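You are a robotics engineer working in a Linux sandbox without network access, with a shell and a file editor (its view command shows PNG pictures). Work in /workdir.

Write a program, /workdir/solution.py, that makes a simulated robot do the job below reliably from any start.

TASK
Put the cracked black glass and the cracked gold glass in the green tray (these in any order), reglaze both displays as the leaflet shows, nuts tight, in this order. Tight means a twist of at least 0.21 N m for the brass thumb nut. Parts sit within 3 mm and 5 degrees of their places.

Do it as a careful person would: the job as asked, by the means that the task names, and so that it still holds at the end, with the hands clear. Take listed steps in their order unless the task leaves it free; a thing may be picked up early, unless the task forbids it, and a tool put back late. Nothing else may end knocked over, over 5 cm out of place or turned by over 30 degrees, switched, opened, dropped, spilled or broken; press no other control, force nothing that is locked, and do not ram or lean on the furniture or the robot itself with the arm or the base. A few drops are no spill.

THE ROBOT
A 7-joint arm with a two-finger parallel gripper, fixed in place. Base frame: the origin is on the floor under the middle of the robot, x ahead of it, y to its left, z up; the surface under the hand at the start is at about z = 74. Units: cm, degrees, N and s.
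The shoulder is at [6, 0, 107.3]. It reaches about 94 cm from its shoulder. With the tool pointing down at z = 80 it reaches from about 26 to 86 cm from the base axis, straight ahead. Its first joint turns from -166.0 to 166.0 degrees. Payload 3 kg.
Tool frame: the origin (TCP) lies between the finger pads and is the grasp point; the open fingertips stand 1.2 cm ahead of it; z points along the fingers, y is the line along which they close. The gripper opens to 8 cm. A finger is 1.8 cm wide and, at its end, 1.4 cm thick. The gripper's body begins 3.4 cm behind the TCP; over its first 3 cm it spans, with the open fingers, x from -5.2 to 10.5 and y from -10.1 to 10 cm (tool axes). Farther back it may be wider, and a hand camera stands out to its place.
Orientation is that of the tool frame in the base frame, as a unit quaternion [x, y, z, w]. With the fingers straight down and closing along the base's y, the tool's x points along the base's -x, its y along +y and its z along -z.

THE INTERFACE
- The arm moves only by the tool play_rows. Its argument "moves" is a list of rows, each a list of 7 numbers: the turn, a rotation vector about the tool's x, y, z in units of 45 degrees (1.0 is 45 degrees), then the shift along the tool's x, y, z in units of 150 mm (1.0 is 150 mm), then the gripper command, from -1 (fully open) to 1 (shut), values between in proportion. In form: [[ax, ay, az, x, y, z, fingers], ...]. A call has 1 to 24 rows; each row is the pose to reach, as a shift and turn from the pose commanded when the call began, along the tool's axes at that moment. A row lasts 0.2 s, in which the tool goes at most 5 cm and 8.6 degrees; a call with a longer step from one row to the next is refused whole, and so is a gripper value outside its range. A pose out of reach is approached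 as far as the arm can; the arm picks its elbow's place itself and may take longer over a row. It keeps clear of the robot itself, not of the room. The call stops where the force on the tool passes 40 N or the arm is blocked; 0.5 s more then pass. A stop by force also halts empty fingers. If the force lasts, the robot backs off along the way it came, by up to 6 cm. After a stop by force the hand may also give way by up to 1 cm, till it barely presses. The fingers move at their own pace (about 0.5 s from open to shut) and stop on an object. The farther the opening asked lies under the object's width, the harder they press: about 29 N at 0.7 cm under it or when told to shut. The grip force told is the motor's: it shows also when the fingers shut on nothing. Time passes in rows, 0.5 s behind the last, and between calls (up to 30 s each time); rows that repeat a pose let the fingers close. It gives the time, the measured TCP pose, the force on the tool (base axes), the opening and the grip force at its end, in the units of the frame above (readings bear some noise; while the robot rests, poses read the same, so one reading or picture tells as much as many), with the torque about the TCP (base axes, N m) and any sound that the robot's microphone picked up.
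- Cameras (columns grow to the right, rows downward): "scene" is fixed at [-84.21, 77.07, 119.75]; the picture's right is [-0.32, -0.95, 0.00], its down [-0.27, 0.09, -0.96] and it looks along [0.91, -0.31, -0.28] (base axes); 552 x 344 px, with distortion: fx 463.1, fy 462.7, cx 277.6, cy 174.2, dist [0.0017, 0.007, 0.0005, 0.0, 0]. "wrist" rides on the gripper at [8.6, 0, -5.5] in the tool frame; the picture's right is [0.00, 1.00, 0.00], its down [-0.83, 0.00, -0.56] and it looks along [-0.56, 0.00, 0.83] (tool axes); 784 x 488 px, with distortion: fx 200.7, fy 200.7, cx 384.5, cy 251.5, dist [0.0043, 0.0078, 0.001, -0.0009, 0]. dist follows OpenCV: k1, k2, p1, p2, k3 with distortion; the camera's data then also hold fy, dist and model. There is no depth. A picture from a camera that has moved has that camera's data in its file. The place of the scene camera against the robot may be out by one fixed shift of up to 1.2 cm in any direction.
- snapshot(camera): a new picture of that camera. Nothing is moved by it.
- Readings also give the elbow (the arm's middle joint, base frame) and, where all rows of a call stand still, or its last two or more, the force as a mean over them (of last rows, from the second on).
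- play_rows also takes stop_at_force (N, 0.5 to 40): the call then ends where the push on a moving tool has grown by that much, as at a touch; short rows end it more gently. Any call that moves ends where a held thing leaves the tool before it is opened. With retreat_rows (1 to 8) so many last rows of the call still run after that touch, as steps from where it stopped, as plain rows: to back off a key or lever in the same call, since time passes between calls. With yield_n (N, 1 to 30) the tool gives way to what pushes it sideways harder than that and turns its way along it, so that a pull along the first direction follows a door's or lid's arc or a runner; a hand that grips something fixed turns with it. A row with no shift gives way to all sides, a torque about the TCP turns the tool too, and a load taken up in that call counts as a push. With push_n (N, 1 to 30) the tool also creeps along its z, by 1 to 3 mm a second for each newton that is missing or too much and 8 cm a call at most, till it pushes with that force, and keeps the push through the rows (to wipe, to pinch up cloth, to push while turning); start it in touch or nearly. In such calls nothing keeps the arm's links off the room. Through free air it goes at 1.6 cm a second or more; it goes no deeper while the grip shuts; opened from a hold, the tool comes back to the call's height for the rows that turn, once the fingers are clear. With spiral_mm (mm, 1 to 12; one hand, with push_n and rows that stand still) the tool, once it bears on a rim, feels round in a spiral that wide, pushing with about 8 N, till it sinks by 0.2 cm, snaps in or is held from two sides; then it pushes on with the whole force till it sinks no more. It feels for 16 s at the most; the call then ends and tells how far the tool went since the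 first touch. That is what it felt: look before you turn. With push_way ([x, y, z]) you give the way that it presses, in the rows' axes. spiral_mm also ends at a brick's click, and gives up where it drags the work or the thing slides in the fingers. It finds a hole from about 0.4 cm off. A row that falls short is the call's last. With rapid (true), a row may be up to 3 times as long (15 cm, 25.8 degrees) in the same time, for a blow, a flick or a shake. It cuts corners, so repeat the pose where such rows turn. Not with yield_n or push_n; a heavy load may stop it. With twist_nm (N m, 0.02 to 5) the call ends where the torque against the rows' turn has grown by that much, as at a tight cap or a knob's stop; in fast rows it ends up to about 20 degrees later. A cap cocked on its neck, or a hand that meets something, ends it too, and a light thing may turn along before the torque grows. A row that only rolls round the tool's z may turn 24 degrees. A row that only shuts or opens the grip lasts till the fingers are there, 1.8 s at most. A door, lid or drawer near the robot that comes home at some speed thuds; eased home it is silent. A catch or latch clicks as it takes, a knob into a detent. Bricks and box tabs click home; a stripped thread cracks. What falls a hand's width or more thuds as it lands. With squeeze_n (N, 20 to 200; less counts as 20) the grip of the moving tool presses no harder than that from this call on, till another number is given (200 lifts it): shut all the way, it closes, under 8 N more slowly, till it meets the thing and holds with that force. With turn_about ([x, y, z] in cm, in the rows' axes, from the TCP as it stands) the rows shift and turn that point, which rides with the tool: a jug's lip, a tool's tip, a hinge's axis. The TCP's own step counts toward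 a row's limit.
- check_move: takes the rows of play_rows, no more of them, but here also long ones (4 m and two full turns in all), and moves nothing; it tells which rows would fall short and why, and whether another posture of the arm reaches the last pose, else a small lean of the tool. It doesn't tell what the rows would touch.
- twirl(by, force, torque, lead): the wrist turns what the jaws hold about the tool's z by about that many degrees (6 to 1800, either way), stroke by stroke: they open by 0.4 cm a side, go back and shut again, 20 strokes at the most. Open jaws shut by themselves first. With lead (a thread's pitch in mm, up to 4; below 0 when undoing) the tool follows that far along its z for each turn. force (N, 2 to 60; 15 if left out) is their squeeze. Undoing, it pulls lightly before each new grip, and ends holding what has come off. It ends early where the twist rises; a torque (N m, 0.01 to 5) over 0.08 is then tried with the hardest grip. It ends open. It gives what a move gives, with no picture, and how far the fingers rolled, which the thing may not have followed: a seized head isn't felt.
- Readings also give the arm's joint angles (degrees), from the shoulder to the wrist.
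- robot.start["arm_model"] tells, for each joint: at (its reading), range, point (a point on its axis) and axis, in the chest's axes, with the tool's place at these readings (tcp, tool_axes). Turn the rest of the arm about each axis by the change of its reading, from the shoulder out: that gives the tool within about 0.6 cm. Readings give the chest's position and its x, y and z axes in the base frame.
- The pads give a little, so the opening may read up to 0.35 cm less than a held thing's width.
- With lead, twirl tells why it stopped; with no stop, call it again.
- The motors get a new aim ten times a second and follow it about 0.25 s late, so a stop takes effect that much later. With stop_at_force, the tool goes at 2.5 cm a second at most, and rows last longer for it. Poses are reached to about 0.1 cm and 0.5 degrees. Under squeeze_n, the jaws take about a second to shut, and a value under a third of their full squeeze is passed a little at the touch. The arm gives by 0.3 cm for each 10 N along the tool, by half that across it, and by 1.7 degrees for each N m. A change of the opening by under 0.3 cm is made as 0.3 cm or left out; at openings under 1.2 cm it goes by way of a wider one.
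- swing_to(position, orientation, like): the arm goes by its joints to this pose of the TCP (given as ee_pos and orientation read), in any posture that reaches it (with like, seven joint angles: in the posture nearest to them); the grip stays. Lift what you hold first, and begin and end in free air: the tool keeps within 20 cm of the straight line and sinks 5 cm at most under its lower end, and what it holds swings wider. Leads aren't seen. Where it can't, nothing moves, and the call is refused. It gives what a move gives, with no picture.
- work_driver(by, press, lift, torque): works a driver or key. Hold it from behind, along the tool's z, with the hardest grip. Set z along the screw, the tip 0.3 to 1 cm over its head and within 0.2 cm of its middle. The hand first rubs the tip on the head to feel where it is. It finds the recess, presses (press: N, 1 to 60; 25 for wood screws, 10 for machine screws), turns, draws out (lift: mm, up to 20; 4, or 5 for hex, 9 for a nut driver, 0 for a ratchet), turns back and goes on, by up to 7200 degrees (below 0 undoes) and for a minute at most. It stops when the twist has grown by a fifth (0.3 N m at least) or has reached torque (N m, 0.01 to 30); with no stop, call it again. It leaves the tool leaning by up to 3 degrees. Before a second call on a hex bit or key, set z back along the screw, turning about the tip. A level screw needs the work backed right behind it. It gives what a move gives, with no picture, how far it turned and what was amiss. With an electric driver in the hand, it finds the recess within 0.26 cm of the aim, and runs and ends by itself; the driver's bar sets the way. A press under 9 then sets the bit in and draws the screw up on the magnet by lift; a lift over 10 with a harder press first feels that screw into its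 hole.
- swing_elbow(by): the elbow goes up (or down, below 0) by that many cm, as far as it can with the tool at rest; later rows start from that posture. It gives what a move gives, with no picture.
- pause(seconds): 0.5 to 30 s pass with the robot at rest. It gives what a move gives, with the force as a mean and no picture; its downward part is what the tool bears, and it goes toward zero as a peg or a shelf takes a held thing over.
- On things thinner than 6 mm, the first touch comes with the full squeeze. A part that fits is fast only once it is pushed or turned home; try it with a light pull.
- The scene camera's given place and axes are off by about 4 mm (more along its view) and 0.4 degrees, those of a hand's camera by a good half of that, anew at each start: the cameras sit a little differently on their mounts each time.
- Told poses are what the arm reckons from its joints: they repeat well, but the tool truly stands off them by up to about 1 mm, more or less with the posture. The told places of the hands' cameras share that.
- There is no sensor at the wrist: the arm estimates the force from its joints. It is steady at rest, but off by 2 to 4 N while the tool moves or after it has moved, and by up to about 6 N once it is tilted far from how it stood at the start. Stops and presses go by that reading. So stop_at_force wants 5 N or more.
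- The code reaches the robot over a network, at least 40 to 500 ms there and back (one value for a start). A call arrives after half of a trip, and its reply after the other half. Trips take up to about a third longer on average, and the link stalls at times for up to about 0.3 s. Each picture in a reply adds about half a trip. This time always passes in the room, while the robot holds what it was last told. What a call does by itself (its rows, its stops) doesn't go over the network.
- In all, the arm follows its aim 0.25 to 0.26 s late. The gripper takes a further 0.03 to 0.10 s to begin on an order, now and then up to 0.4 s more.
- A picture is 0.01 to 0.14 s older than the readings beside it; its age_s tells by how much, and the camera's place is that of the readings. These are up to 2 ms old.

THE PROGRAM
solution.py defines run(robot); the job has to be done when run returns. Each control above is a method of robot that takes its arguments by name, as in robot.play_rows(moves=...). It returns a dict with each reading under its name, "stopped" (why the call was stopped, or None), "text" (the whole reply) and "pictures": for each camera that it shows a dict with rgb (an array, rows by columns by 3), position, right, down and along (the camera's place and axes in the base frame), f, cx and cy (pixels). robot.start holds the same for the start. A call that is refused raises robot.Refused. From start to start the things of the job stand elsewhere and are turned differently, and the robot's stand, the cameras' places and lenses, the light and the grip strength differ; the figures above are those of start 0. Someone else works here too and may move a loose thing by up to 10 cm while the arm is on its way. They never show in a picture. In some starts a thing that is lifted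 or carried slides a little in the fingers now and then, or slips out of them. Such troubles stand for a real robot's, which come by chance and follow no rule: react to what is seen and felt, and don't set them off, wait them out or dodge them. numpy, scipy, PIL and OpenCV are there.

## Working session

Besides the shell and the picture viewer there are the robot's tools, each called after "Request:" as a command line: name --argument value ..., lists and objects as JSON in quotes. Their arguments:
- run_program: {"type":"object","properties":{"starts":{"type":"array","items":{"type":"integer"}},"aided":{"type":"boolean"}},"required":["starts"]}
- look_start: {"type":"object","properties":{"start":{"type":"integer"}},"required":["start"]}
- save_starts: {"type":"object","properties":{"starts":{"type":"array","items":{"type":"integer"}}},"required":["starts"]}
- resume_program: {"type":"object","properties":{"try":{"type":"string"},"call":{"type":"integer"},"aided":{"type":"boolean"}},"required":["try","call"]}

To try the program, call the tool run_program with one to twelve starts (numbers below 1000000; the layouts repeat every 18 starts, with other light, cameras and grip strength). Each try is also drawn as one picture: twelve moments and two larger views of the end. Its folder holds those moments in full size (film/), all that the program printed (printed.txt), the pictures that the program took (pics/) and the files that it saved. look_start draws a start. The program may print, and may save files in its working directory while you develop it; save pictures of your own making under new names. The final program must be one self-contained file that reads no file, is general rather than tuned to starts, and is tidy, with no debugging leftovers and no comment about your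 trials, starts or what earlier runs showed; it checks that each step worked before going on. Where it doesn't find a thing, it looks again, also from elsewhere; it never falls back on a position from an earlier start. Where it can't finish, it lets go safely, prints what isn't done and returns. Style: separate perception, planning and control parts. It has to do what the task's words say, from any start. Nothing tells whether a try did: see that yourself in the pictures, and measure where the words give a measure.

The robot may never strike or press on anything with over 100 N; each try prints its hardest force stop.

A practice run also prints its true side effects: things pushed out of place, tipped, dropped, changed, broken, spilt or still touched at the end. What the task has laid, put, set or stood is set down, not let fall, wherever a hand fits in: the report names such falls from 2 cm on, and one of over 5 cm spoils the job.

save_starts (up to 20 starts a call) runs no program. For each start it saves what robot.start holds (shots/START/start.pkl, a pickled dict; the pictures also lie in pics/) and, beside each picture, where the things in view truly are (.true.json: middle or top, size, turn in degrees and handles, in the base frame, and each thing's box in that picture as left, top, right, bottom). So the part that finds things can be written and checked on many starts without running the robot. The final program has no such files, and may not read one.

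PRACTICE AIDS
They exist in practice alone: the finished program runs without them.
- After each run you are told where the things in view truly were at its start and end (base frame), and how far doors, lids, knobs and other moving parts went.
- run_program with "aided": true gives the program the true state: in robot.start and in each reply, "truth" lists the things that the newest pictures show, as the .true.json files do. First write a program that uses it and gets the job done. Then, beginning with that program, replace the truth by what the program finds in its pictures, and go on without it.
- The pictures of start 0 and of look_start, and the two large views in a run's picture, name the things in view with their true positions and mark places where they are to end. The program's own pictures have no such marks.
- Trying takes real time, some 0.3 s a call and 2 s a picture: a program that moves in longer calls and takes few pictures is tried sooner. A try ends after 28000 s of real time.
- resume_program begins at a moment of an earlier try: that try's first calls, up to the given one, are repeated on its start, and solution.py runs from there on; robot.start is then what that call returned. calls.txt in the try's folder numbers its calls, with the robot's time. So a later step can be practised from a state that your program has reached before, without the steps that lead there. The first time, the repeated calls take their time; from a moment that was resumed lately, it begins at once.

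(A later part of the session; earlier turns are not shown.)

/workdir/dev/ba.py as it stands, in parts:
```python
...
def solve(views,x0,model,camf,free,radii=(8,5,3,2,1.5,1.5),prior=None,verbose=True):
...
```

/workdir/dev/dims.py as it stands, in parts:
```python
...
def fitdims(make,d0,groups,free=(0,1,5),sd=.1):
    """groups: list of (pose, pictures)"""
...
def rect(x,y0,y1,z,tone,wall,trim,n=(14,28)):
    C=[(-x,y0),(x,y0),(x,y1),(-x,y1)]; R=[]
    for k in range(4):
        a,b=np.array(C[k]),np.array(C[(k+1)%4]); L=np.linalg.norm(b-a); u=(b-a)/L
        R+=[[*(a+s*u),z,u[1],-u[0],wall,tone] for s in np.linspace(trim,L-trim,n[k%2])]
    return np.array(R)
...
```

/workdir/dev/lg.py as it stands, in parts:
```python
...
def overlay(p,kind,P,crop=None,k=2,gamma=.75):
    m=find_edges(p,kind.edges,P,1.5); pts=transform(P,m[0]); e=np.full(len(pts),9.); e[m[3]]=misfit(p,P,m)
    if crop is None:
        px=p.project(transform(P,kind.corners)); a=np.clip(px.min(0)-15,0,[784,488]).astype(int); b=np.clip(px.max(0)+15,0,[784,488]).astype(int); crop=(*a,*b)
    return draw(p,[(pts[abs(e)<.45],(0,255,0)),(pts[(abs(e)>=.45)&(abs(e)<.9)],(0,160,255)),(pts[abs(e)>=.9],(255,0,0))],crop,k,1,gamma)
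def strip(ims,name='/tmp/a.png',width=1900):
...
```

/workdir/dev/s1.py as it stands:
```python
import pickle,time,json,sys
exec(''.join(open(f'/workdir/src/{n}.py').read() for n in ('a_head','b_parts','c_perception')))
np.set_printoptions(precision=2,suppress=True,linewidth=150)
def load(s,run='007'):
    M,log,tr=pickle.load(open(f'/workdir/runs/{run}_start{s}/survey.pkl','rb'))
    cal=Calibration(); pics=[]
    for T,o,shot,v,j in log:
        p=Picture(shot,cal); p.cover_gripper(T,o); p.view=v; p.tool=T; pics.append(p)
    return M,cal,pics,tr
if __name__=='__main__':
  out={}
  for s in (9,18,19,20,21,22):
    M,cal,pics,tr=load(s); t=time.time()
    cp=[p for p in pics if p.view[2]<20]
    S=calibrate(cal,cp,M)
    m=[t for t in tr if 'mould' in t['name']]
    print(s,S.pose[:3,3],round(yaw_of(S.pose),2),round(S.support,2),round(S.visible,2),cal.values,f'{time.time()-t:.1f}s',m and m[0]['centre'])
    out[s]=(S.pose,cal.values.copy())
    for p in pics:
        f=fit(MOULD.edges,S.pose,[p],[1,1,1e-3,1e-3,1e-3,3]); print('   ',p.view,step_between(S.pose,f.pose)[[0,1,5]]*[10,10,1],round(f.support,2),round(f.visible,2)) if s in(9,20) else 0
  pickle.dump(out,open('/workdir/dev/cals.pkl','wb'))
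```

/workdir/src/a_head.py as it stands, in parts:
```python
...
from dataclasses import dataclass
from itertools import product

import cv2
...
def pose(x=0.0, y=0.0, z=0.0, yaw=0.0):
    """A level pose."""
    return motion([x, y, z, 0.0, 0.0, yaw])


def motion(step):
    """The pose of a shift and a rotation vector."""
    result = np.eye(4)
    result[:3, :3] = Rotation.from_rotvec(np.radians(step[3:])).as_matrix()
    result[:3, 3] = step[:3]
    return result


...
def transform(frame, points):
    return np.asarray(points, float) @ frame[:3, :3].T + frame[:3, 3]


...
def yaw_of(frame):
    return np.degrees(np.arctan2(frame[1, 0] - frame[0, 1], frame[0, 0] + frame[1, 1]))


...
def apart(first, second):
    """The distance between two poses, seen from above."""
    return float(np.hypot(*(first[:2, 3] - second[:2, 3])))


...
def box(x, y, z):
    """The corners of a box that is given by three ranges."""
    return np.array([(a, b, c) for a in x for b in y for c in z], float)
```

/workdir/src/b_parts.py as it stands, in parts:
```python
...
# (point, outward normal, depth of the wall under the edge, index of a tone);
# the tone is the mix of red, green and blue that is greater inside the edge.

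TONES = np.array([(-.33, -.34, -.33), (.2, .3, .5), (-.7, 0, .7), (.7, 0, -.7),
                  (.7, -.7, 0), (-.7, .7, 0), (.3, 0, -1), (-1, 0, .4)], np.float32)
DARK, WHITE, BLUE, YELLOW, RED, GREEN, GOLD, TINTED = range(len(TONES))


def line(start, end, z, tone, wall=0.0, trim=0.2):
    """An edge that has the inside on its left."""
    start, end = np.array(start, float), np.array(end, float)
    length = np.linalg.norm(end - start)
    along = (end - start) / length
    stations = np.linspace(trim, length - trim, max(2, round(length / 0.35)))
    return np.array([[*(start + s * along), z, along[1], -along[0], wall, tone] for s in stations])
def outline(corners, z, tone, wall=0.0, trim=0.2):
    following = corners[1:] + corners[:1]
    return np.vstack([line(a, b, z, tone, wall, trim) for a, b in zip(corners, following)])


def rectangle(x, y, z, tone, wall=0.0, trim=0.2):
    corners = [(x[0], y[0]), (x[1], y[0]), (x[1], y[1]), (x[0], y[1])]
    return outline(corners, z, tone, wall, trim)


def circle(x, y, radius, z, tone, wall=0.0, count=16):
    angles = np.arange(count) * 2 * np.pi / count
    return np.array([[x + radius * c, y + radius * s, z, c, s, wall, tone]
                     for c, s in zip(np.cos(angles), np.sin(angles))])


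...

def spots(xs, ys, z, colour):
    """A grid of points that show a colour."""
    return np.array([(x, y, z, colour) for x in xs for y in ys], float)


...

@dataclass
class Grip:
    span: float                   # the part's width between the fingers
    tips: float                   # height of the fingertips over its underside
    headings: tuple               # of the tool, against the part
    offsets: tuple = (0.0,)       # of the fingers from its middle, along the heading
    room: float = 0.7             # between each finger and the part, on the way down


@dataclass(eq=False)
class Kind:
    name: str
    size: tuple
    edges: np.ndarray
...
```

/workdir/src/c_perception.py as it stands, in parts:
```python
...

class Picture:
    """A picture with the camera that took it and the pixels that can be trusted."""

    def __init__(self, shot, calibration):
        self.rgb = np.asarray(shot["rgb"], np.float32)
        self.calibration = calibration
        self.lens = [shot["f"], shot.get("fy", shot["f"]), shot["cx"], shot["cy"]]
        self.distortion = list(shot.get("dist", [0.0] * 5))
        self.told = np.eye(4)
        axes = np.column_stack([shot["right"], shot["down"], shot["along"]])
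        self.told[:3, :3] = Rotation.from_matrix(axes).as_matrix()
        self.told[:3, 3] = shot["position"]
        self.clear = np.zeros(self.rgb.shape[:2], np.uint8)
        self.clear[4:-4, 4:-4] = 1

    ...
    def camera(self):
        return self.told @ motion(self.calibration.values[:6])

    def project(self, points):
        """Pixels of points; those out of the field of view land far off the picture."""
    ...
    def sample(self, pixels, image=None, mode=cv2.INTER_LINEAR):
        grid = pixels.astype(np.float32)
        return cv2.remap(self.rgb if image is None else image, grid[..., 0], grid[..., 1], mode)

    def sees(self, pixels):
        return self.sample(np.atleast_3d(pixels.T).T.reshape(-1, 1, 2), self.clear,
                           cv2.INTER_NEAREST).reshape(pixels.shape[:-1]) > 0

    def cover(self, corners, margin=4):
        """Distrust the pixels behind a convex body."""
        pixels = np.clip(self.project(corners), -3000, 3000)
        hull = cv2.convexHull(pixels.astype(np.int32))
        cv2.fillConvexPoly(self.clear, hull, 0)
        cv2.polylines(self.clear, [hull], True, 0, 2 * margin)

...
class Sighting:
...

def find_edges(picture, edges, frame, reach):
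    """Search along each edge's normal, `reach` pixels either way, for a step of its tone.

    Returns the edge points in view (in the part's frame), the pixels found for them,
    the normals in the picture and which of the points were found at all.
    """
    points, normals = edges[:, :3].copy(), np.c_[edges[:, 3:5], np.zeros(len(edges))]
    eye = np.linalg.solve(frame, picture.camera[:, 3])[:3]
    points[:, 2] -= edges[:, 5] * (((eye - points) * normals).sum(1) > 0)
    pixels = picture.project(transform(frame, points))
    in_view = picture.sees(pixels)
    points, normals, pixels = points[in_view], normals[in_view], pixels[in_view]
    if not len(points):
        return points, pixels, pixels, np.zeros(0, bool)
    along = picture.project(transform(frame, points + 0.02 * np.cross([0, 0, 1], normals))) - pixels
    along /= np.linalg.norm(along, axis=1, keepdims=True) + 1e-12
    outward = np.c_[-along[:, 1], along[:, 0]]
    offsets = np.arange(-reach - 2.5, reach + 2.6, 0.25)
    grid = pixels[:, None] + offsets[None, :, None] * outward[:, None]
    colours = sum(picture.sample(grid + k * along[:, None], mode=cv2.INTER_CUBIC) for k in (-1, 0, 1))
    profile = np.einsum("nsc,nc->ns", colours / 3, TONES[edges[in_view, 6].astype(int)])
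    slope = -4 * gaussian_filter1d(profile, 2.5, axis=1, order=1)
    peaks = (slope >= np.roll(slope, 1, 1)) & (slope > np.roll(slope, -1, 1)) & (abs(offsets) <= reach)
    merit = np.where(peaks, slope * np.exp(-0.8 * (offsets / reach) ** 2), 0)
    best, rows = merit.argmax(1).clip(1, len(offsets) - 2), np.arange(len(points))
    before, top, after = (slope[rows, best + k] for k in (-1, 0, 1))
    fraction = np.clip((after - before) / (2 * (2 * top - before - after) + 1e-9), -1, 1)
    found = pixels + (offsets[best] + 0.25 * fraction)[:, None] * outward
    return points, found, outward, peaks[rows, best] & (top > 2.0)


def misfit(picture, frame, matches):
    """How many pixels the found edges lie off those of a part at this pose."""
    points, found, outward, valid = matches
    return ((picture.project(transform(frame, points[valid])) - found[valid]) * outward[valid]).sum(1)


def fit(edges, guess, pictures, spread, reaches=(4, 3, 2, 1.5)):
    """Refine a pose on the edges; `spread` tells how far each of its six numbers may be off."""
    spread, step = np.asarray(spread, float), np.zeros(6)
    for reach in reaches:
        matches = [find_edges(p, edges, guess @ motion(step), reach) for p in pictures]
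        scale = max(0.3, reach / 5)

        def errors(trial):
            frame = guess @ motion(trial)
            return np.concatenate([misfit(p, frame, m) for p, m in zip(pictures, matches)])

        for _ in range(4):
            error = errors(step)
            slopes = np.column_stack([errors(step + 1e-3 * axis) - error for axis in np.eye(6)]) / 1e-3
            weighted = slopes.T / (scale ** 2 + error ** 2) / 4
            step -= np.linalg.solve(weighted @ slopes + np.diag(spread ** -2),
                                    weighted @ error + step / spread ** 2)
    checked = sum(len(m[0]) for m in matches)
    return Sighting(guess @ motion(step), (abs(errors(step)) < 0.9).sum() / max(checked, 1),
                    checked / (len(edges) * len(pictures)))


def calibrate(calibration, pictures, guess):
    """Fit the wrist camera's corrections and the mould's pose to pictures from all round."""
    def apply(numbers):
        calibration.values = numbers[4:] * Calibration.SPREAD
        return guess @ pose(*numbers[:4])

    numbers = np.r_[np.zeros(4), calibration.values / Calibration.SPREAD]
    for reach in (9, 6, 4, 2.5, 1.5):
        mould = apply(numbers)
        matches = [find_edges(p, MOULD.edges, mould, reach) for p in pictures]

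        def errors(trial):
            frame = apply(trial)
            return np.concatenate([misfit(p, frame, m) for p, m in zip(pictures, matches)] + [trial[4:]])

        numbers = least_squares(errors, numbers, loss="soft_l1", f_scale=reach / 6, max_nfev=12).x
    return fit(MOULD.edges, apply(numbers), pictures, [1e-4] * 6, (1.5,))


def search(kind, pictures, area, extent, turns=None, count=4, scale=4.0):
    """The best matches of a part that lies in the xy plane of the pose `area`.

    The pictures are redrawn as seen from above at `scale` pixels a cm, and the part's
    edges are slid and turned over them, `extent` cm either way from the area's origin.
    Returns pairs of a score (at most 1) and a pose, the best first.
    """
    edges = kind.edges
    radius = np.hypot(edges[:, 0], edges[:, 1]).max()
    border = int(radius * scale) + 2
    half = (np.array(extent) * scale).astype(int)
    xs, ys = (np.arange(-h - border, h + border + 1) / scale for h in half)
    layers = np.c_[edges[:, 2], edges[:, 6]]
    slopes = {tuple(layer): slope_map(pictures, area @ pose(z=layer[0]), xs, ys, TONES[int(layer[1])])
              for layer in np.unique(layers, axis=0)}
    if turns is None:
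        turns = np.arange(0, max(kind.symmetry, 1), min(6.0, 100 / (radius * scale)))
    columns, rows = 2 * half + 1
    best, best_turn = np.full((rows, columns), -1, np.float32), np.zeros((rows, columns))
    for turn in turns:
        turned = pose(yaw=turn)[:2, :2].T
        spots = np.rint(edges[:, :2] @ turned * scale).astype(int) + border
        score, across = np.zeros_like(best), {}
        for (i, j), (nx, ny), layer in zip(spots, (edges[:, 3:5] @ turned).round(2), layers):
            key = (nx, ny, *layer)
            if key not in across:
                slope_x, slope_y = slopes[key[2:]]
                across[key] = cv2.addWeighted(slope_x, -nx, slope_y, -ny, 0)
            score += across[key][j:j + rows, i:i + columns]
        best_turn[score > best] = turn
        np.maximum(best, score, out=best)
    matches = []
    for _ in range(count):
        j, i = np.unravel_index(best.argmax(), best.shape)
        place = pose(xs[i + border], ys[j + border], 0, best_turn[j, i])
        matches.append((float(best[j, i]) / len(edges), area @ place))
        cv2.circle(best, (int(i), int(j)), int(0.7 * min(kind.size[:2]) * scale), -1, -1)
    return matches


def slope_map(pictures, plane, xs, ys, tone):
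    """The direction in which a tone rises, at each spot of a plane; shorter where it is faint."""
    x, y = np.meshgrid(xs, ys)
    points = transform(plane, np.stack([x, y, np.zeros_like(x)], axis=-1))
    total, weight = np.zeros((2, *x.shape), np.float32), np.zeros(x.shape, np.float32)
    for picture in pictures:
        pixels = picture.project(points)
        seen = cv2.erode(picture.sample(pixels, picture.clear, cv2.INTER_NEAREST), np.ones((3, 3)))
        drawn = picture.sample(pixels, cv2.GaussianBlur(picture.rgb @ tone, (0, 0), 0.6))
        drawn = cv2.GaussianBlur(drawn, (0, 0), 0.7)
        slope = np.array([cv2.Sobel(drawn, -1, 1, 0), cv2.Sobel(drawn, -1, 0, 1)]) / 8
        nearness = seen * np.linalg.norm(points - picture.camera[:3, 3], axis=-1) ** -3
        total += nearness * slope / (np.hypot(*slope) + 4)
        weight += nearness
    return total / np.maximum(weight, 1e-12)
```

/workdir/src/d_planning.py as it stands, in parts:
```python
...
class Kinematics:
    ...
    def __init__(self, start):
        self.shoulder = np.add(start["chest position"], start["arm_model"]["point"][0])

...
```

```bash
cd /workdir && python3 - <<'EOF'
p=open('src/b_parts.py').read()
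p=p[:p.index('def spots(')]
p=p.replace('''# the tone is the mix of red, green and blue that is greater inside the edge.
''','''# the tone is the mix of red, green and blue that is greater inside the edge.
# Its spots are rows of (point, index of a paint); a paint is a range of
# redness, of yellowness and of lightness.
''')
p=p.replace('''DARK, WHITE, BLUE, YELLOW, RED, GREEN, GOLD, TINTED = range(len(TONES))
''','''DARK, WHITE, BLUE, YELLOW, RED, GREEN, GOLD, TINTED = range(len(TONES))

PAINTS = np.array([[(-.05, .05), (-.04, .065), (0, .72)], [(-.04, .045), (-.04, .055), (.85, 9)],
                   [(-.05, .05), (-.04, .055), (0, 9)], [(-1, -.06), (-1, -.02), (0, 9)],
                   [(-1, -.1), (.08, 1), (0, 9)], [(.18, .38), (.03, .15), (0, 9)],
                   [(.03, .3), (.12, .4), (0, 9)], [(.01, .13), (.1, .25), (0, 9)],
                   [(-1, 1), (-1, .125), (0, 9)]])
SOOT, CHALK, GREY, AZURE, GRASS, CORAL, AMBER, STRAW, NOT_AMBER = range(len(PAINTS))
''')
p+='''def dodecagon(radius, z, tone, wall):
    corners = circle(0, 0, radius, z, tone, count=24)[1::2, :2]
    return outline(list(corners), z, tone, wall)


def spots(xs, ys, z, paint):
    return np.array([(x, y, z, paint) for x in xs for y in ys], float)


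def ring(radius, z, paint):
    return np.c_[circle(0, 0, radius, z, 0, count=8)[:, :3], np.full(8, paint)]


@dataclass
class Grip:
    span: float                   # the part's width between the fingers
    tips: float                   # height of the fingertips over its underside
    headings: tuple               # of the tool, against the part
    offsets: tuple = (0.0,)       # of the fingers from its middle, along the heading


@dataclass(eq=False)
class Kind:
    name: str
    size: tuple
    edges: np.ndarray
    spots: np.ndarray
    symmetry: float = 360.0       # the turn after which it looks the same
    height: float = 0.0           # of its underside over the bench, as supplied
    count: int = 1
    grip: Grip = None

    @property
    def corners(self):
        width, length, thickness = self.size
        return box((-width / 2, width / 2), (-length / 2, length / 2), (0, thickness))


BASE_HEIGHT, REST_HEIGHT = 2.0, 2.5
BED_X, BAR_Y, STUD_X = 4.2, 6.4, 9.8
PIN_TOP, DOWEL_TOP, STUD_TOP = 0.7, 1.15, 3.65
ANY_HEADING = tuple(range(0, 360, 30))


def glass_edges(frame_tone, window_tone):
    return np.vstack([rectangle((-2.9, 2.9), (-6.1, 6.1), 0.2, frame_tone, 0.2, 0.6),
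                      line((2.55, 4.5), (2.55, -4.5), 0.2, window_tone),
                      line((-2.55, -4.5), (-2.55, 4.5), 0.2, window_tone)])


def glass_spots(frame_paint):
    return np.vstack([spots((-2.1, -1.6, 1.6, 2.1), (-5.6, 5.5), 0.2, frame_paint),
                      spots((-1.2, 1.2), (-3, 0, 2), 0.2, GREY)])


def flat_grip(span, tips):
    return Grip(span, tips, (90, -90), (2.0, -2.0, 2.8, -2.8, 0.0))


MOULD = Kind(
    "bonding mould", (23, 18, 0.5),
    np.vstack([*(rectangle((x - 2.2, x + 2.2), (-5, 5), 0.5, BLUE, 0.5, 0.3) for x in (-BED_X, BED_X)),
               rectangle((-8.5, 8.5), (-8.9, -7.7), 0, YELLOW),
               rectangle((-8.5, 8.5), (7.7, 8.9), 0, WHITE)]),
    spots((-BED_X, BED_X), (-3, 0, 3), 0.5, AZURE), height=BASE_HEIGHT)
LEAFLET = Kind(
    "leaflet", (42.7, 15, 26), line((-21.3, 0), (21.3, 0), 0.3, WHITE),
    np.vstack([spots(np.linspace(-20, 20, 9), (z * 0.58,), z, CHALK) for z in (1.5, 4, 7)]), count=2)
TRAY = Kind(
    "green tray", (16, 15, 2.5), rectangle((-8, 8), (-7.5, 7.5), 2.5, GREEN, 2.5, 1.0),
    spots((-6, 0, 6), (-6, 6), 1.5, GRASS), symmetry=180)
GOLD_GLASS = Kind(
    "cracked gold glass", (5.8, 12.2, 0.2), glass_edges(YELLOW, YELLOW), glass_spots(STRAW),
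    symmetry=180, height=REST_HEIGHT + 0.2, grip=flat_grip(5.8, -0.2))
BLACK_GLASS = Kind(
    "cracked black glass", (5.8, 12.2, 0.2), glass_edges(DARK, DARK), glass_spots(SOOT),
    symmetry=180, height=REST_HEIGHT + 0.2, grip=flat_grip(5.8, -0.2))
DISPLAY = Kind(
    "bare display", (5.4, 11.2, 0.2),
    np.vstack([outline([(-2.7, -4.47), (2.7, -4.47), (2.7, 5.6), (-2.7, 5.6)], 0.2, DARK, 0.2),
               line((-2.7, -5.6), (-1.2, -5.6), 0.2, GOLD), line((1.2, -5.6), (2.7, -5.6), 0.2, GOLD),
               line((-1.2, -6.1), (1.2, -6.1), 0.2, GOLD), line((2.7, -4.47), (-2.7, -4.47), 0.2, GOLD)]),
    np.vstack([spots((-2.2, -1.6, 1.6, 2.2), (-5.05,), 0.2, AMBER), spots((-1.5, 1.5), (-3, 4), 0.2, GREY)]),
    height=REST_HEIGHT, count=2, grip=flat_grip(5.4, -0.25))
BAR = Kind(
    "black guide bar", (17, 2.4, 1.45),
    outline([(-8.5, -1.2), (8.5, -1.2), (8.5, 1.2), (7.2, 1.2), (7.2, 0.2), (1.2, 0.2), (1.2, 1.2),
             (-1.2, 1.2), (-1.2, 0.2), (-7.2, 0.2), (-7.2, 1.2), (-8.5, 1.2)], 1.45, DARK, 1.45),
    np.vstack([spots(np.linspace(-7, 7, 7), (-0.5,), 1.2, SOOT), spots((-7.8, 0, 7.8), (0.6,), 1.2, SOOT)]),
    count=2, grip=Grip(2.4, 0.85, (0, 180)))
NEW_GLASS = Kind(
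    "new white glass", (5.8, 12.2, 0.2),
    np.vstack([glass_edges(WHITE, WHITE), line((2.55, -4.5), (-2.55, -4.5), 0.2, WHITE),
               rectangle((-1.2, 1.2), (5.2, 5.55), 0.2, DARK, trim=0.15)]),
    glass_spots(CHALK), height=REST_HEIGHT, count=2, grip=flat_grip(5.8, -0.25))
PAD = Kind(
    "orange press pad", (5.6, 11.8, 0.4), rectangle((-2.8, 2.8), (-5.9, 5.9), 0.4, RED, 0.4, 0.6),
    spots((-2, 2), (-5, 0, 5), 0.4, CORAL),
    symmetry=180, height=REST_HEIGHT, count=2, grip=flat_grip(5.6, -0.1))
PLATE = Kind(
    "clear press plate", (22, 13.2, 3.5),
    np.vstack([rectangle((-11, 11), (-6.58, 6.58), 0.8, TINTED, 0.8), circle(0, 0, 1.38, 3.3, DARK, 1.5, 32)]),
    ring(0.7, 3.0, SOOT), symmetry=180, grip=Grip(2.8, 1.6, ANY_HEADING))
NUT = Kind(
    "brass thumb nut", (3, 3, 1.5),
    np.vstack([dodecagon(1.5, 1.5, GOLD, 1.1), circle(0, 0, 0.42, 1.5, DARK, count=12)]),
    np.vstack([ring(0.95, 1.4, AMBER), ring(2.9, 0.8, NOT_AMBER)]),
    symmetry=30, count=2, grip=Grip(2.9, 0.35, ANY_HEADING))
'''
open('src/b_parts.py','w').write(p)

p=open('src/c_perception.py').read()
p=p.replace('''    def __init__(self, shot, calibration):
        self.rgb = np.asarray(shot["rgb"], np.float32)
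        self.calibration = calibration
''','''    def __init__(self, shot, calibration, told=None):
        self.rgb = np.asarray(shot["rgb"], np.float32)
        self.calibration = calibration
''').replace('''        self.told = np.eye(4)
        axes = np.column_stack([shot["right"], shot["down"], shot["along"]])
        self.told[:3, :3] = Rotation.from_matrix(axes).as_matrix()
        self.told[:3, 3] = shot["position"]
''','''        self.told = camera_pose(shot) if told is None else told
''').replace('''class Picture:''','''def camera_pose(shot):
    axes = np.column_stack([shot["right"], shot["down"], shot["along"]])
    return motion(np.r_[shot["position"], Rotation.from_matrix(axes).as_rotvec(degrees=True)])


class Picture:''')
p=p.replace('''    def cover(self, corners, margin=4):''','''    @cached_property
    def hues(self):
        """Redness, yellowness and lightness of each pixel."""
        red, green, blue = cv2.split(cv2.GaussianBlur(self.rgb, (0, 0), 0.8))
        total = red + green + blue + 30
        return np.dstack([(red - green) / total, (green - blue) / total,
                          total / np.float32(np.percentile(total[:300:4, ::4], 65))])

    def painted(self, pixels, paints):
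        """Which pixels show their paint."""
        hues, ranges = self.sample(pixels, self.hues), PAINTS[paints]
        return ((hues > ranges[..., 0]) & (hues < ranges[..., 1])).all(-1)

    def cover(self, corners, margin=4):''')
a=p.index('@dataclass\nclass Sighting');b=p.index('def find_edges')
p=p[:a]+'''@dataclass
class Sighting:
    pose: np.ndarray
    support: float                # how well the pictures confirm the edges in view, from 0 to 1
    visible: float                # share of the edge points that are in view
    likeness: float               # share of the spots in view that have their paint

    @property
    def merit(self):
        return self.support * (0.5 + 0.5 * self.likeness) * min(1.0, self.visible / 0.5)


'''+p[b:]
p=p.replace('''    Returns the edge points in view (in the part's frame), the pixels found for them,
    the normals in the picture and which of the points were found at all.
''','''    Returns the edge points in view (in the part's frame), the pixels found for them, the
    normals in the picture, which of the points were found and which lie on lengthwise edges.
''').replace("return points, pixels, pixels, np.zeros(0, bool)","return points, pixels, pixels, np.zeros(0, bool), np.zeros(0, bool)")
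p=p.replace("return points, found, outward, peaks[rows, best] & (top > 2.0)","return points, found, outward, peaks[rows, best] & (top > 2.0), abs(normals[:, 0]) > 0.7")
p=p.replace("points, found, outward, valid = matches","points, found, outward, valid, _ = matches")
a=p.index('def fit(');b=p.index('def calibrate')
p=p[:a]+'''def judge(kind, frame, pictures):
    """How well a part at this pose explains the pictures; its sides and ends count alike."""
    agreed, sides, paints = [], [], []
    for picture in pictures:
        matches = find_edges(picture, kind.edges, frame, 1.5)
        close = matches[3].copy()
        close[matches[3]] = abs(misfit(picture, frame, matches)) < 0.9
        agreed.append(close)
        sides.append(matches[4])
        pixels = picture.project(transform(frame, kind.spots[:, :3]))[None]
        paints.append(picture.painted(pixels, kind.spots[:, 3].astype(int))[picture.sees(pixels)])
    visible = max(map(len, agreed)) / len(kind.edges)
    agreed, sides, paints = map(np.concatenate, (agreed, sides, paints))
    shares = [agreed[group].sum() / max(group.sum(), 3) for group in (sides, ~sides)]
    return Sighting(frame, float(np.sqrt(np.prod(shares))), visible, paints.mean() if len(paints) else 0.0)


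def fit(kind, guess, pictures, spread, reaches=(6, 4, 2.5, 1.5)):
    """Refine a pose on the edges; `spread` tells how far each of its six numbers may be off."""
    spread, step = np.asarray(spread, float), np.zeros(6)
    for reach in reaches:
        matches = [find_edges(p, kind.edges, guess @ motion(step), reach) for p in pictures]
        scale = max(0.3, reach / 4)

        def errors(trial):
            frame = guess @ motion(trial)
            return np.concatenate([misfit(p, frame, m) for p, m in zip(pictures, matches)])

        error = errors(step)
        slopes = np.column_stack([errors(step + 1e-3 * axis) - error for axis in np.eye(6)]) / 1e-3
        for _ in range(5):
            weighted = slopes.T / (scale ** 2 + error ** 2) / 4
            change = np.linalg.solve(weighted @ slopes + np.diag(spread ** -2),
                                     weighted @ error + step / spread ** 2)
            step, error = step - change, error - slopes @ change
    return judge(kind, guess @ motion(step), pictures)


def track(kind, guess, pictures, spread, departures=()):
    """Fit a part near a guess; if that is not convincing, begin again from other poses."""
    best = fit(kind, guess, pictures, spread)
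    bonus = 0.06
    for start in departures:
        if best.support > 0.8:
            break
        other = fit(kind, start, pictures, spread, (10, 6, 4, 2.5, 1.5))
        if other.merit > best.merit + bonus:
            best, bonus = other, 0.0
    return best


def detect(kind, pictures, area, extent, heights, spread):
    """All likely places of a part in an area, at some heights over it; the best first."""
    sightings = [fit(kind, place, pictures, spread)
                 for height in heights
                 for score, place in search(kind, pictures, area @ pose(z=height), extent, count=kind.count + 3)
                 if score > 0.12]
    sightings += [fit(kind, s.pose @ pose(yaw=180), pictures, spread)
                  for s in sightings if kind.symmetry == 360 and s.merit > 0.25]
    distinct = []
    for sighting in sorted(sightings, key=lambda s: -s.merit):
        if all(apart(sighting.pose, other.pose) > 0.8 * min(kind.size[:2]) for other in distinct):
            distinct.append(sighting)
    return distinct


'''+p[b:]
p=p.replace("return fit(MOULD.edges, apply(numbers), pictures, [1e-4] * 6, (1.5,))","return judge(MOULD, apply(numbers), pictures)")
p=p.replace("radius = np.hypot(edges[:, 0], edges[:, 1]).max()","radius = max(np.hypot(*points[:, :2].T).max() for points in (edges, kind.spots))")
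p=p.replace("edges are slid and turned over them","edges and spots are slid and turned over them, ").replace(", , ",", ")
a=p.index('    layers = np.c_');b=p.index('        best_turn[score > best]')
p=p[:a]+'''    layers = np.c_[edges[:, 2], edges[:, 6]]
    slopes = {(z, tone): slope_map(pictures, area @ pose(z=z), xs, ys, TONES[int(tone)])
              for z, tone in np.unique(layers, axis=0)}
    paints = {(z, paint): paint_map(pictures, area @ pose(z=z), xs, ys, int(paint))
              for z, paint in np.unique(kind.spots[:, 2:], axis=0)}
    if turns is None:
        turns = np.arange(0, kind.symmetry, min(6.0, 100 / (radius * scale)))
    columns, rows = 2 * half + 1
    best, best_turn = np.full((rows, columns), -1, np.float32), np.zeros((rows, columns))
    for turn in turns:
        turned = pose(yaw=turn)[:2, :2].T
        edge_cells, spot_cells = (np.rint(points[:, :2] @ turned * scale).astype(int) + border
                                  for points in (edges, kind.spots))
        score, across = np.zeros_like(best), {}
        for (i, j), (nx, ny), layer in zip(edge_cells, (edges[:, 3:5] @ turned).round(2), layers):
            key = (nx, ny, *layer)
            if key not in across:
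                slope_x, slope_y = slopes[key[2:]]
                across[key] = cv2.addWeighted(slope_x, -nx, slope_y, -ny, 0)
            score += across[key][j:j + rows, i:i + columns]
        likeness = sum(paints[tuple(layer)][j:j + rows, i:i + columns]
                       for (i, j), layer in zip(spot_cells, kind.spots[:, 2:])) / len(kind.spots)
        score *= (0.2 + 0.8 * likeness ** 2) / len(edges)
'''+p[b:]
p=p.replace("float(best[j, i]) / len(edges)","float(best[j, i])")
a=p.index('def slope_map')
p=p[:a]+'''def blend(pictures, plane, xs, ys, draw):
    """Merge what `draw` makes of each picture on a plane; the nearest view weighs most."""
    x, y = np.meshgrid(xs, ys)
    points = transform(plane, np.stack([x, y, np.zeros_like(x)], axis=-1))
    total, weight = 0.0, 1e-12
    for picture in pictures:
        pixels = picture.project(points)
        seen = cv2.erode(picture.sample(pixels, picture.clear, cv2.INTER_NEAREST), np.ones((3, 3)))
        nearness = seen * np.linalg.norm(points - picture.camera[:3, 3], axis=-1) ** -3
        total, weight = total + nearness * draw(picture, pixels), weight + nearness
    return (total / weight).astype(np.float32)


def slope_map(pictures, plane, xs, ys, tone):
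    """The direction in which a tone rises, at each spot of a plane; shorter where it is faint."""
    def draw(picture, pixels):
        drawn = picture.sample(pixels, cv2.GaussianBlur(picture.rgb @ tone, (0, 0), 0.6))
        drawn = cv2.GaussianBlur(drawn, (0, 0), 0.7)
        slope = np.array([cv2.Sobel(drawn, -1, 1, 0), cv2.Sobel(drawn, -1, 0, 1)]) / 8
        return slope / (np.hypot(*slope) + 4)

    return blend(pictures, plane, xs, ys, draw)


def paint_map(pictures, plane, xs, ys, paint):
    return blend(pictures, plane, xs, ys, lambda picture, pixels: picture.painted(pixels, paint))
'''
open('src/c_perception.py','w').write(p)
p=open('src/a_head.py').read()
p=p.replace("from itertools import product\n","from functools import cached_property\nfrom itertools import product\n")
open('src/a_head.py','w').write(p)
EOF
sed -i 's/^MOULD_POSTS = .*/MOULD_POSTS = np.vstack([posts(STUD_X, 0, 0.4, STUD_TOP), posts(7.8, 6.8, 0.3, DOWEL_TOP)]/' src/d_planning.py
cat > dev/s2.py <<'EOF'
exec(open('/workdir/dev/s1.py').read().split("if __name__")[0])
cals=pickle.load(open('/workdir/dev/cals.pkl','rb'))
for s in (9,18,19,20,21,22):
    M,cal,pics,tr=load(s); M,cal.values=cals[s]; sv=pics[-3:]
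    print('start',s)
    for k in (TRAY,GOLD_GLASS,BLACK_GLASS,NEW_GLASS,PAD,BAR,PLATE,NUT):
        t=time.time(); fs=detect(k,sv,M@pose(z=-2),(52,32),[k.height],[.5,.5,.05,.1,.1,3]); t=time.time()-t
        T=[np.array(x['centre']) for x in tr if x['name']==k.name]
        o=[]
        for f in fs[:k.count+1]:
            d=min([np.hypot(*(c[:2]-f.pose[:2,3])) for c in T] or [0])
            o.append(f"{'*' if d<1 else ' '}{f.merit:.2f}={f.support:.2f}/{f.likeness:.1f}/{f.visible:.1f}")
        print(f' {k.name[-11:]:11s} {t:.1f}s',' |'.join(o))
    print(' leaflet',[(round(sc,2),np.linalg.solve(M,P)[:2,3].round(1),round(yaw_of(np.linalg.solve(M,P)))) for sc,P in search(LEAFLET,sv,M@pose(-15,25,-2),(60,12),turns=np.arange(-20,21,1.5),count=4,scale=2)])
EOF
python3 dev/s2.py
```

```text
start 9
 green tray  0.5s *0.74=0.74/1.0/1.0
  gold glass 0.4s *0.85=0.90/0.9/0.9
 black glass 0.4s *0.90=0.96/0.9/0.7 | 0.36=0.45/0.6/1.0
 white glass 1.0s *1.00=1.00/1.0/0.9 |*0.99=0.99/1.0/0.9 | 0.27=0.31/0.8/1.0
 e press pad 0.3s *1.00=1.00/1.0/1.0 |*0.96=0.96/1.0/1.0
 k guide bar 0.8s *0.91=0.91/1.0/1.0 | 0.13=0.13/1.0/1.0 | 0.10=0.10/1.0/1.0
 press plate 1.4s *0.88=0.88/1.0/1.0 | 0.39=0.39/1.0/1.0
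 s thumb nut 0.2s *0.91=0.91/1.0/1.0 | 0.23=0.27/0.8/1.0 | 0.21=0.24/0.8/1.0
 leaflet [(0.67, array([ 0. , 25.5]), -4), (0.34, array([11., 25.]), -2), (0.34, array([-10.5,  26. ]), -4), (0.3, array([-75. ,  25.5]), 0)]
start 18
 green tray  0.5s *0.57=0.57/1.0/1.0
  gold glass 0.4s *0.95=0.95/1.0/0.9
 black glass 0.4s *0.76=0.79/0.9/1.0 | 0.32=0.46/0.4/1.0
 white glass 1.0s *0.99=0.99/1.0/0.9 |*0.99=0.99/1.0/1.0 | 0.27=0.30/0.8/1.0
 e press pad 0.3s *0.98=0.98/1.0/1.0 |*0.93=0.93/1.0/1.0 | 0.00=0.00/0.8/1.0
 k guide bar 0.8s *0.91=0.91/1.0/1.0 | 0.23=0.29/0.6/1.0 | 0.17=0.21/0.6/1.0
 press plate 1.1s *0.89=0.89/1.0/1.0 | 0.40=0.40/1.0/1.0
 s thumb nut 0.2s *0.97=0.97/1.0/1.0 |*0.90=0.90/1.0/0.9 | 0.23=0.26/0.8/1.0
 leaflet [(0.68, array([-1., 26.]), -1), (0.37, array([-11.5,  25.5]), 1), (0.36, array([10., 26.]), 1), (0.28, array([-75.,  26.]), -1)]
start 19
 green tray  1.0s *0.75=0.75/1.0/1.0
  gold glass 0.6s *0.93=1.00/0.9/0.8
 black glass 0.8s *0.72=0.78/0.8/0.8 | 0.55=0.64/0.7/1.0
 white glass 0.9s *0.99=0.99/1.0/1.0 |*0.98=0.98/1.0/1.0 | 0.23=0.23/1.0/1.0
 e press pad 0.3s *1.00=1.00/1.0/0.6 |*0.98=0.98/1.0/1.0
 k guide bar 0.7s *0.88=0.88/1.0/1.0 | 0.19=0.23/0.6/1.0 | 0.17=0.21/0.6/1.0
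 press plate 1.1s *0.89=0.89/1.0/1.0 | 0.40=0.40/1.0/1.0
 s thumb nut 0.2s *0.86=0.86/1.0/1.0 | 0.23=0.26/0.8/1.0 | 0.22=0.25/0.8/1.0
 leaflet [(0.67, array([ 0., 25.]), -1), (0.38, array([-12. ,  25.5]), -2), (0.36, array([-75. ,  25.5]), 1), (0.26, array([11.5, 25. ]), -1)]
start 20
 green tray  0.5s *0.75=0.75/1.0/1.0
  gold glass 0.4s *0.93=0.97/0.9/0.8
 black glass 0.4s *0.79=0.84/0.9/0.7 | 0.32=0.43/0.5/1.0
 white glass 0.9s *1.00=1.00/1.0/0.6 |*0.99=0.99/1.0/0.6 | 0.43=0.43/1.0/1.0
 e press pad 0.3s *0.96=0.96/1.0/0.7 |*0.88=0.88/1.0/1.0
 k guide bar 0.8s *0.92=0.92/1.0/1.0 | 0.30=0.38/0.6/1.0 | 0.24=0.29/0.6/1.0
 press plate 1.1s *0.83=0.83/1.0/1.0 | 0.38=0.39/0.9/1.0
 s thumb nut 0.2s *0.89=0.89/1.0/1.0 |*0.87=0.87/1.0/1.0 | 0.23=0.26/0.8/1.0
 leaflet [(0.64, array([ 1.5, 25.5]), 0), (0.35, array([-9., 25.]), 2), (0.33, array([12., 26.]), 2), (0.24, array([-75.,  26.]), 1)]
start 21
 green tray  0.6s *0.50=0.50/1.0/1.0
  gold glass 0.4s *0.94=0.96/0.9/0.7
 black glass 0.4s  0.40=0.53/0.5/1.0 | 0.37=0.45/0.7/1.0
 white glass 1.0s *0.99=0.99/1.0/1.0 |*0.99=0.99/1.0/1.0 | 0.28=0.28/1.0/1.0
 e press pad 0.3s *0.94=0.94/1.0/0.7 |*0.85=0.85/1.0/1.0
 k guide bar 0.8s *0.85=0.85/1.0/1.0 | 0.31=0.39/0.6/1.0 | 0.27=0.33/0.6/1.0
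 press plate 1.0s *0.68=0.68/1.0/1.0 | 0.42=0.42/1.0/1.0
 s thumb nut 0.2s  0.30=0.34/0.8/1.0 | 0.23=0.27/0.8/1.0 | 0.22=0.25/0.8/1.0
 leaflet [(0.68, array([-0.5, 26. ]), 0), (0.41, array([-11. ,  25.5]), 1), (0.36, array([10.5, 26. ]), 1), (0.33, array([-75.,  26.]), 1)]
start 22
 green tray  0.5s *0.51=0.51/1.0/1.0
  gold glass 0.4s *0.78=0.87/0.8/0.9
 black glass 0.5s *0.61=0.68/0.8/0.9 | 0.43=0.58/0.5/1.0
 white glass 0.9s *1.00=1.00/1.0/1.0 |*0.97=0.97/1.0/1.0
 e press pad 0.3s *1.00=1.00/1.0/0.7 |*0.93=0.93/1.0/1.0 | 0.07=0.08/0.7/1.0
 k guide bar 0.7s *0.91=0.91/1.0/1.0 | 0.22=0.30/0.5/1.0 | 0.22=0.27/0.6/1.0
 press plate 1.1s *0.93=0.93/1.0/1.0 | 0.38=0.38/1.0/1.0
 s thumb nut 0.2s  0.26=0.31/0.7/1.0 | 0.24=0.27/0.8/1.0 | 0.22=0.25/0.8/1.0
 leaflet [(0.66, array([-12.5,  21.5]), 8), (0.36, array([-2. , 23.5]), 10), (0.32, array([-23.,  20.]), 8), (0.32, array([-75.,  26.]), 1)]
```

```bash
cd /workdir && cat > /tmp/t.py <<'EOF'
exec(open('/workdir/dev/dims.py').read().split("runs=[")[0])
exec(open('/workdir/dev/s1.py').read().split("if __name__")[0])
exec('def rect('+open('/workdir/dev/dims.py').read().split("def rect(")[1].split('if __name__')[0])
cals=pickle.load(open('/workdir/dev/cals.pkl','rb')); G=[];ims=[]
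for s in (9,18,21,22):
    M,cal,pics,tr=load(s); M,cal.values=cals[s]; sv=pics[-3:]
    f=detect(TRAY,sv,M@pose(z=-2),(52,32),[0],[.5,.5,.001,.01,.01,3])[0]; G.append((f.pose,sv))
    if s>20: ims+=[overlay(sv[1],TRAY,f.pose,k=3),overlay(sv[2],TRAY,f.pose,k=3)]
    if s==21:
        t=[t for t in tr if 'black glass' in t['name']][0]; P=pose(*t['centre'][:2],76.7,t['yaw'])
        ims+=[draw(p,[(transform(P,BLACK_GLASS.corners),(0,255,0))],(200,0,784,150),2) for p in sv[1:]]
print(fitdims(lambda a,b,h,w:rect(a,-b,b,h,GREEN,w,1.5,(30,30)),[8,7.5,2.5,2.5],G,sd=.5))
strip(ims,width=1300)
EOF
python3 /tmp/t.py
```

```text
(array([8.01, 7.38, 2.31, 2.01]), np.float64(0.18400414154290193), np.float64(0.9043097151205259))
```

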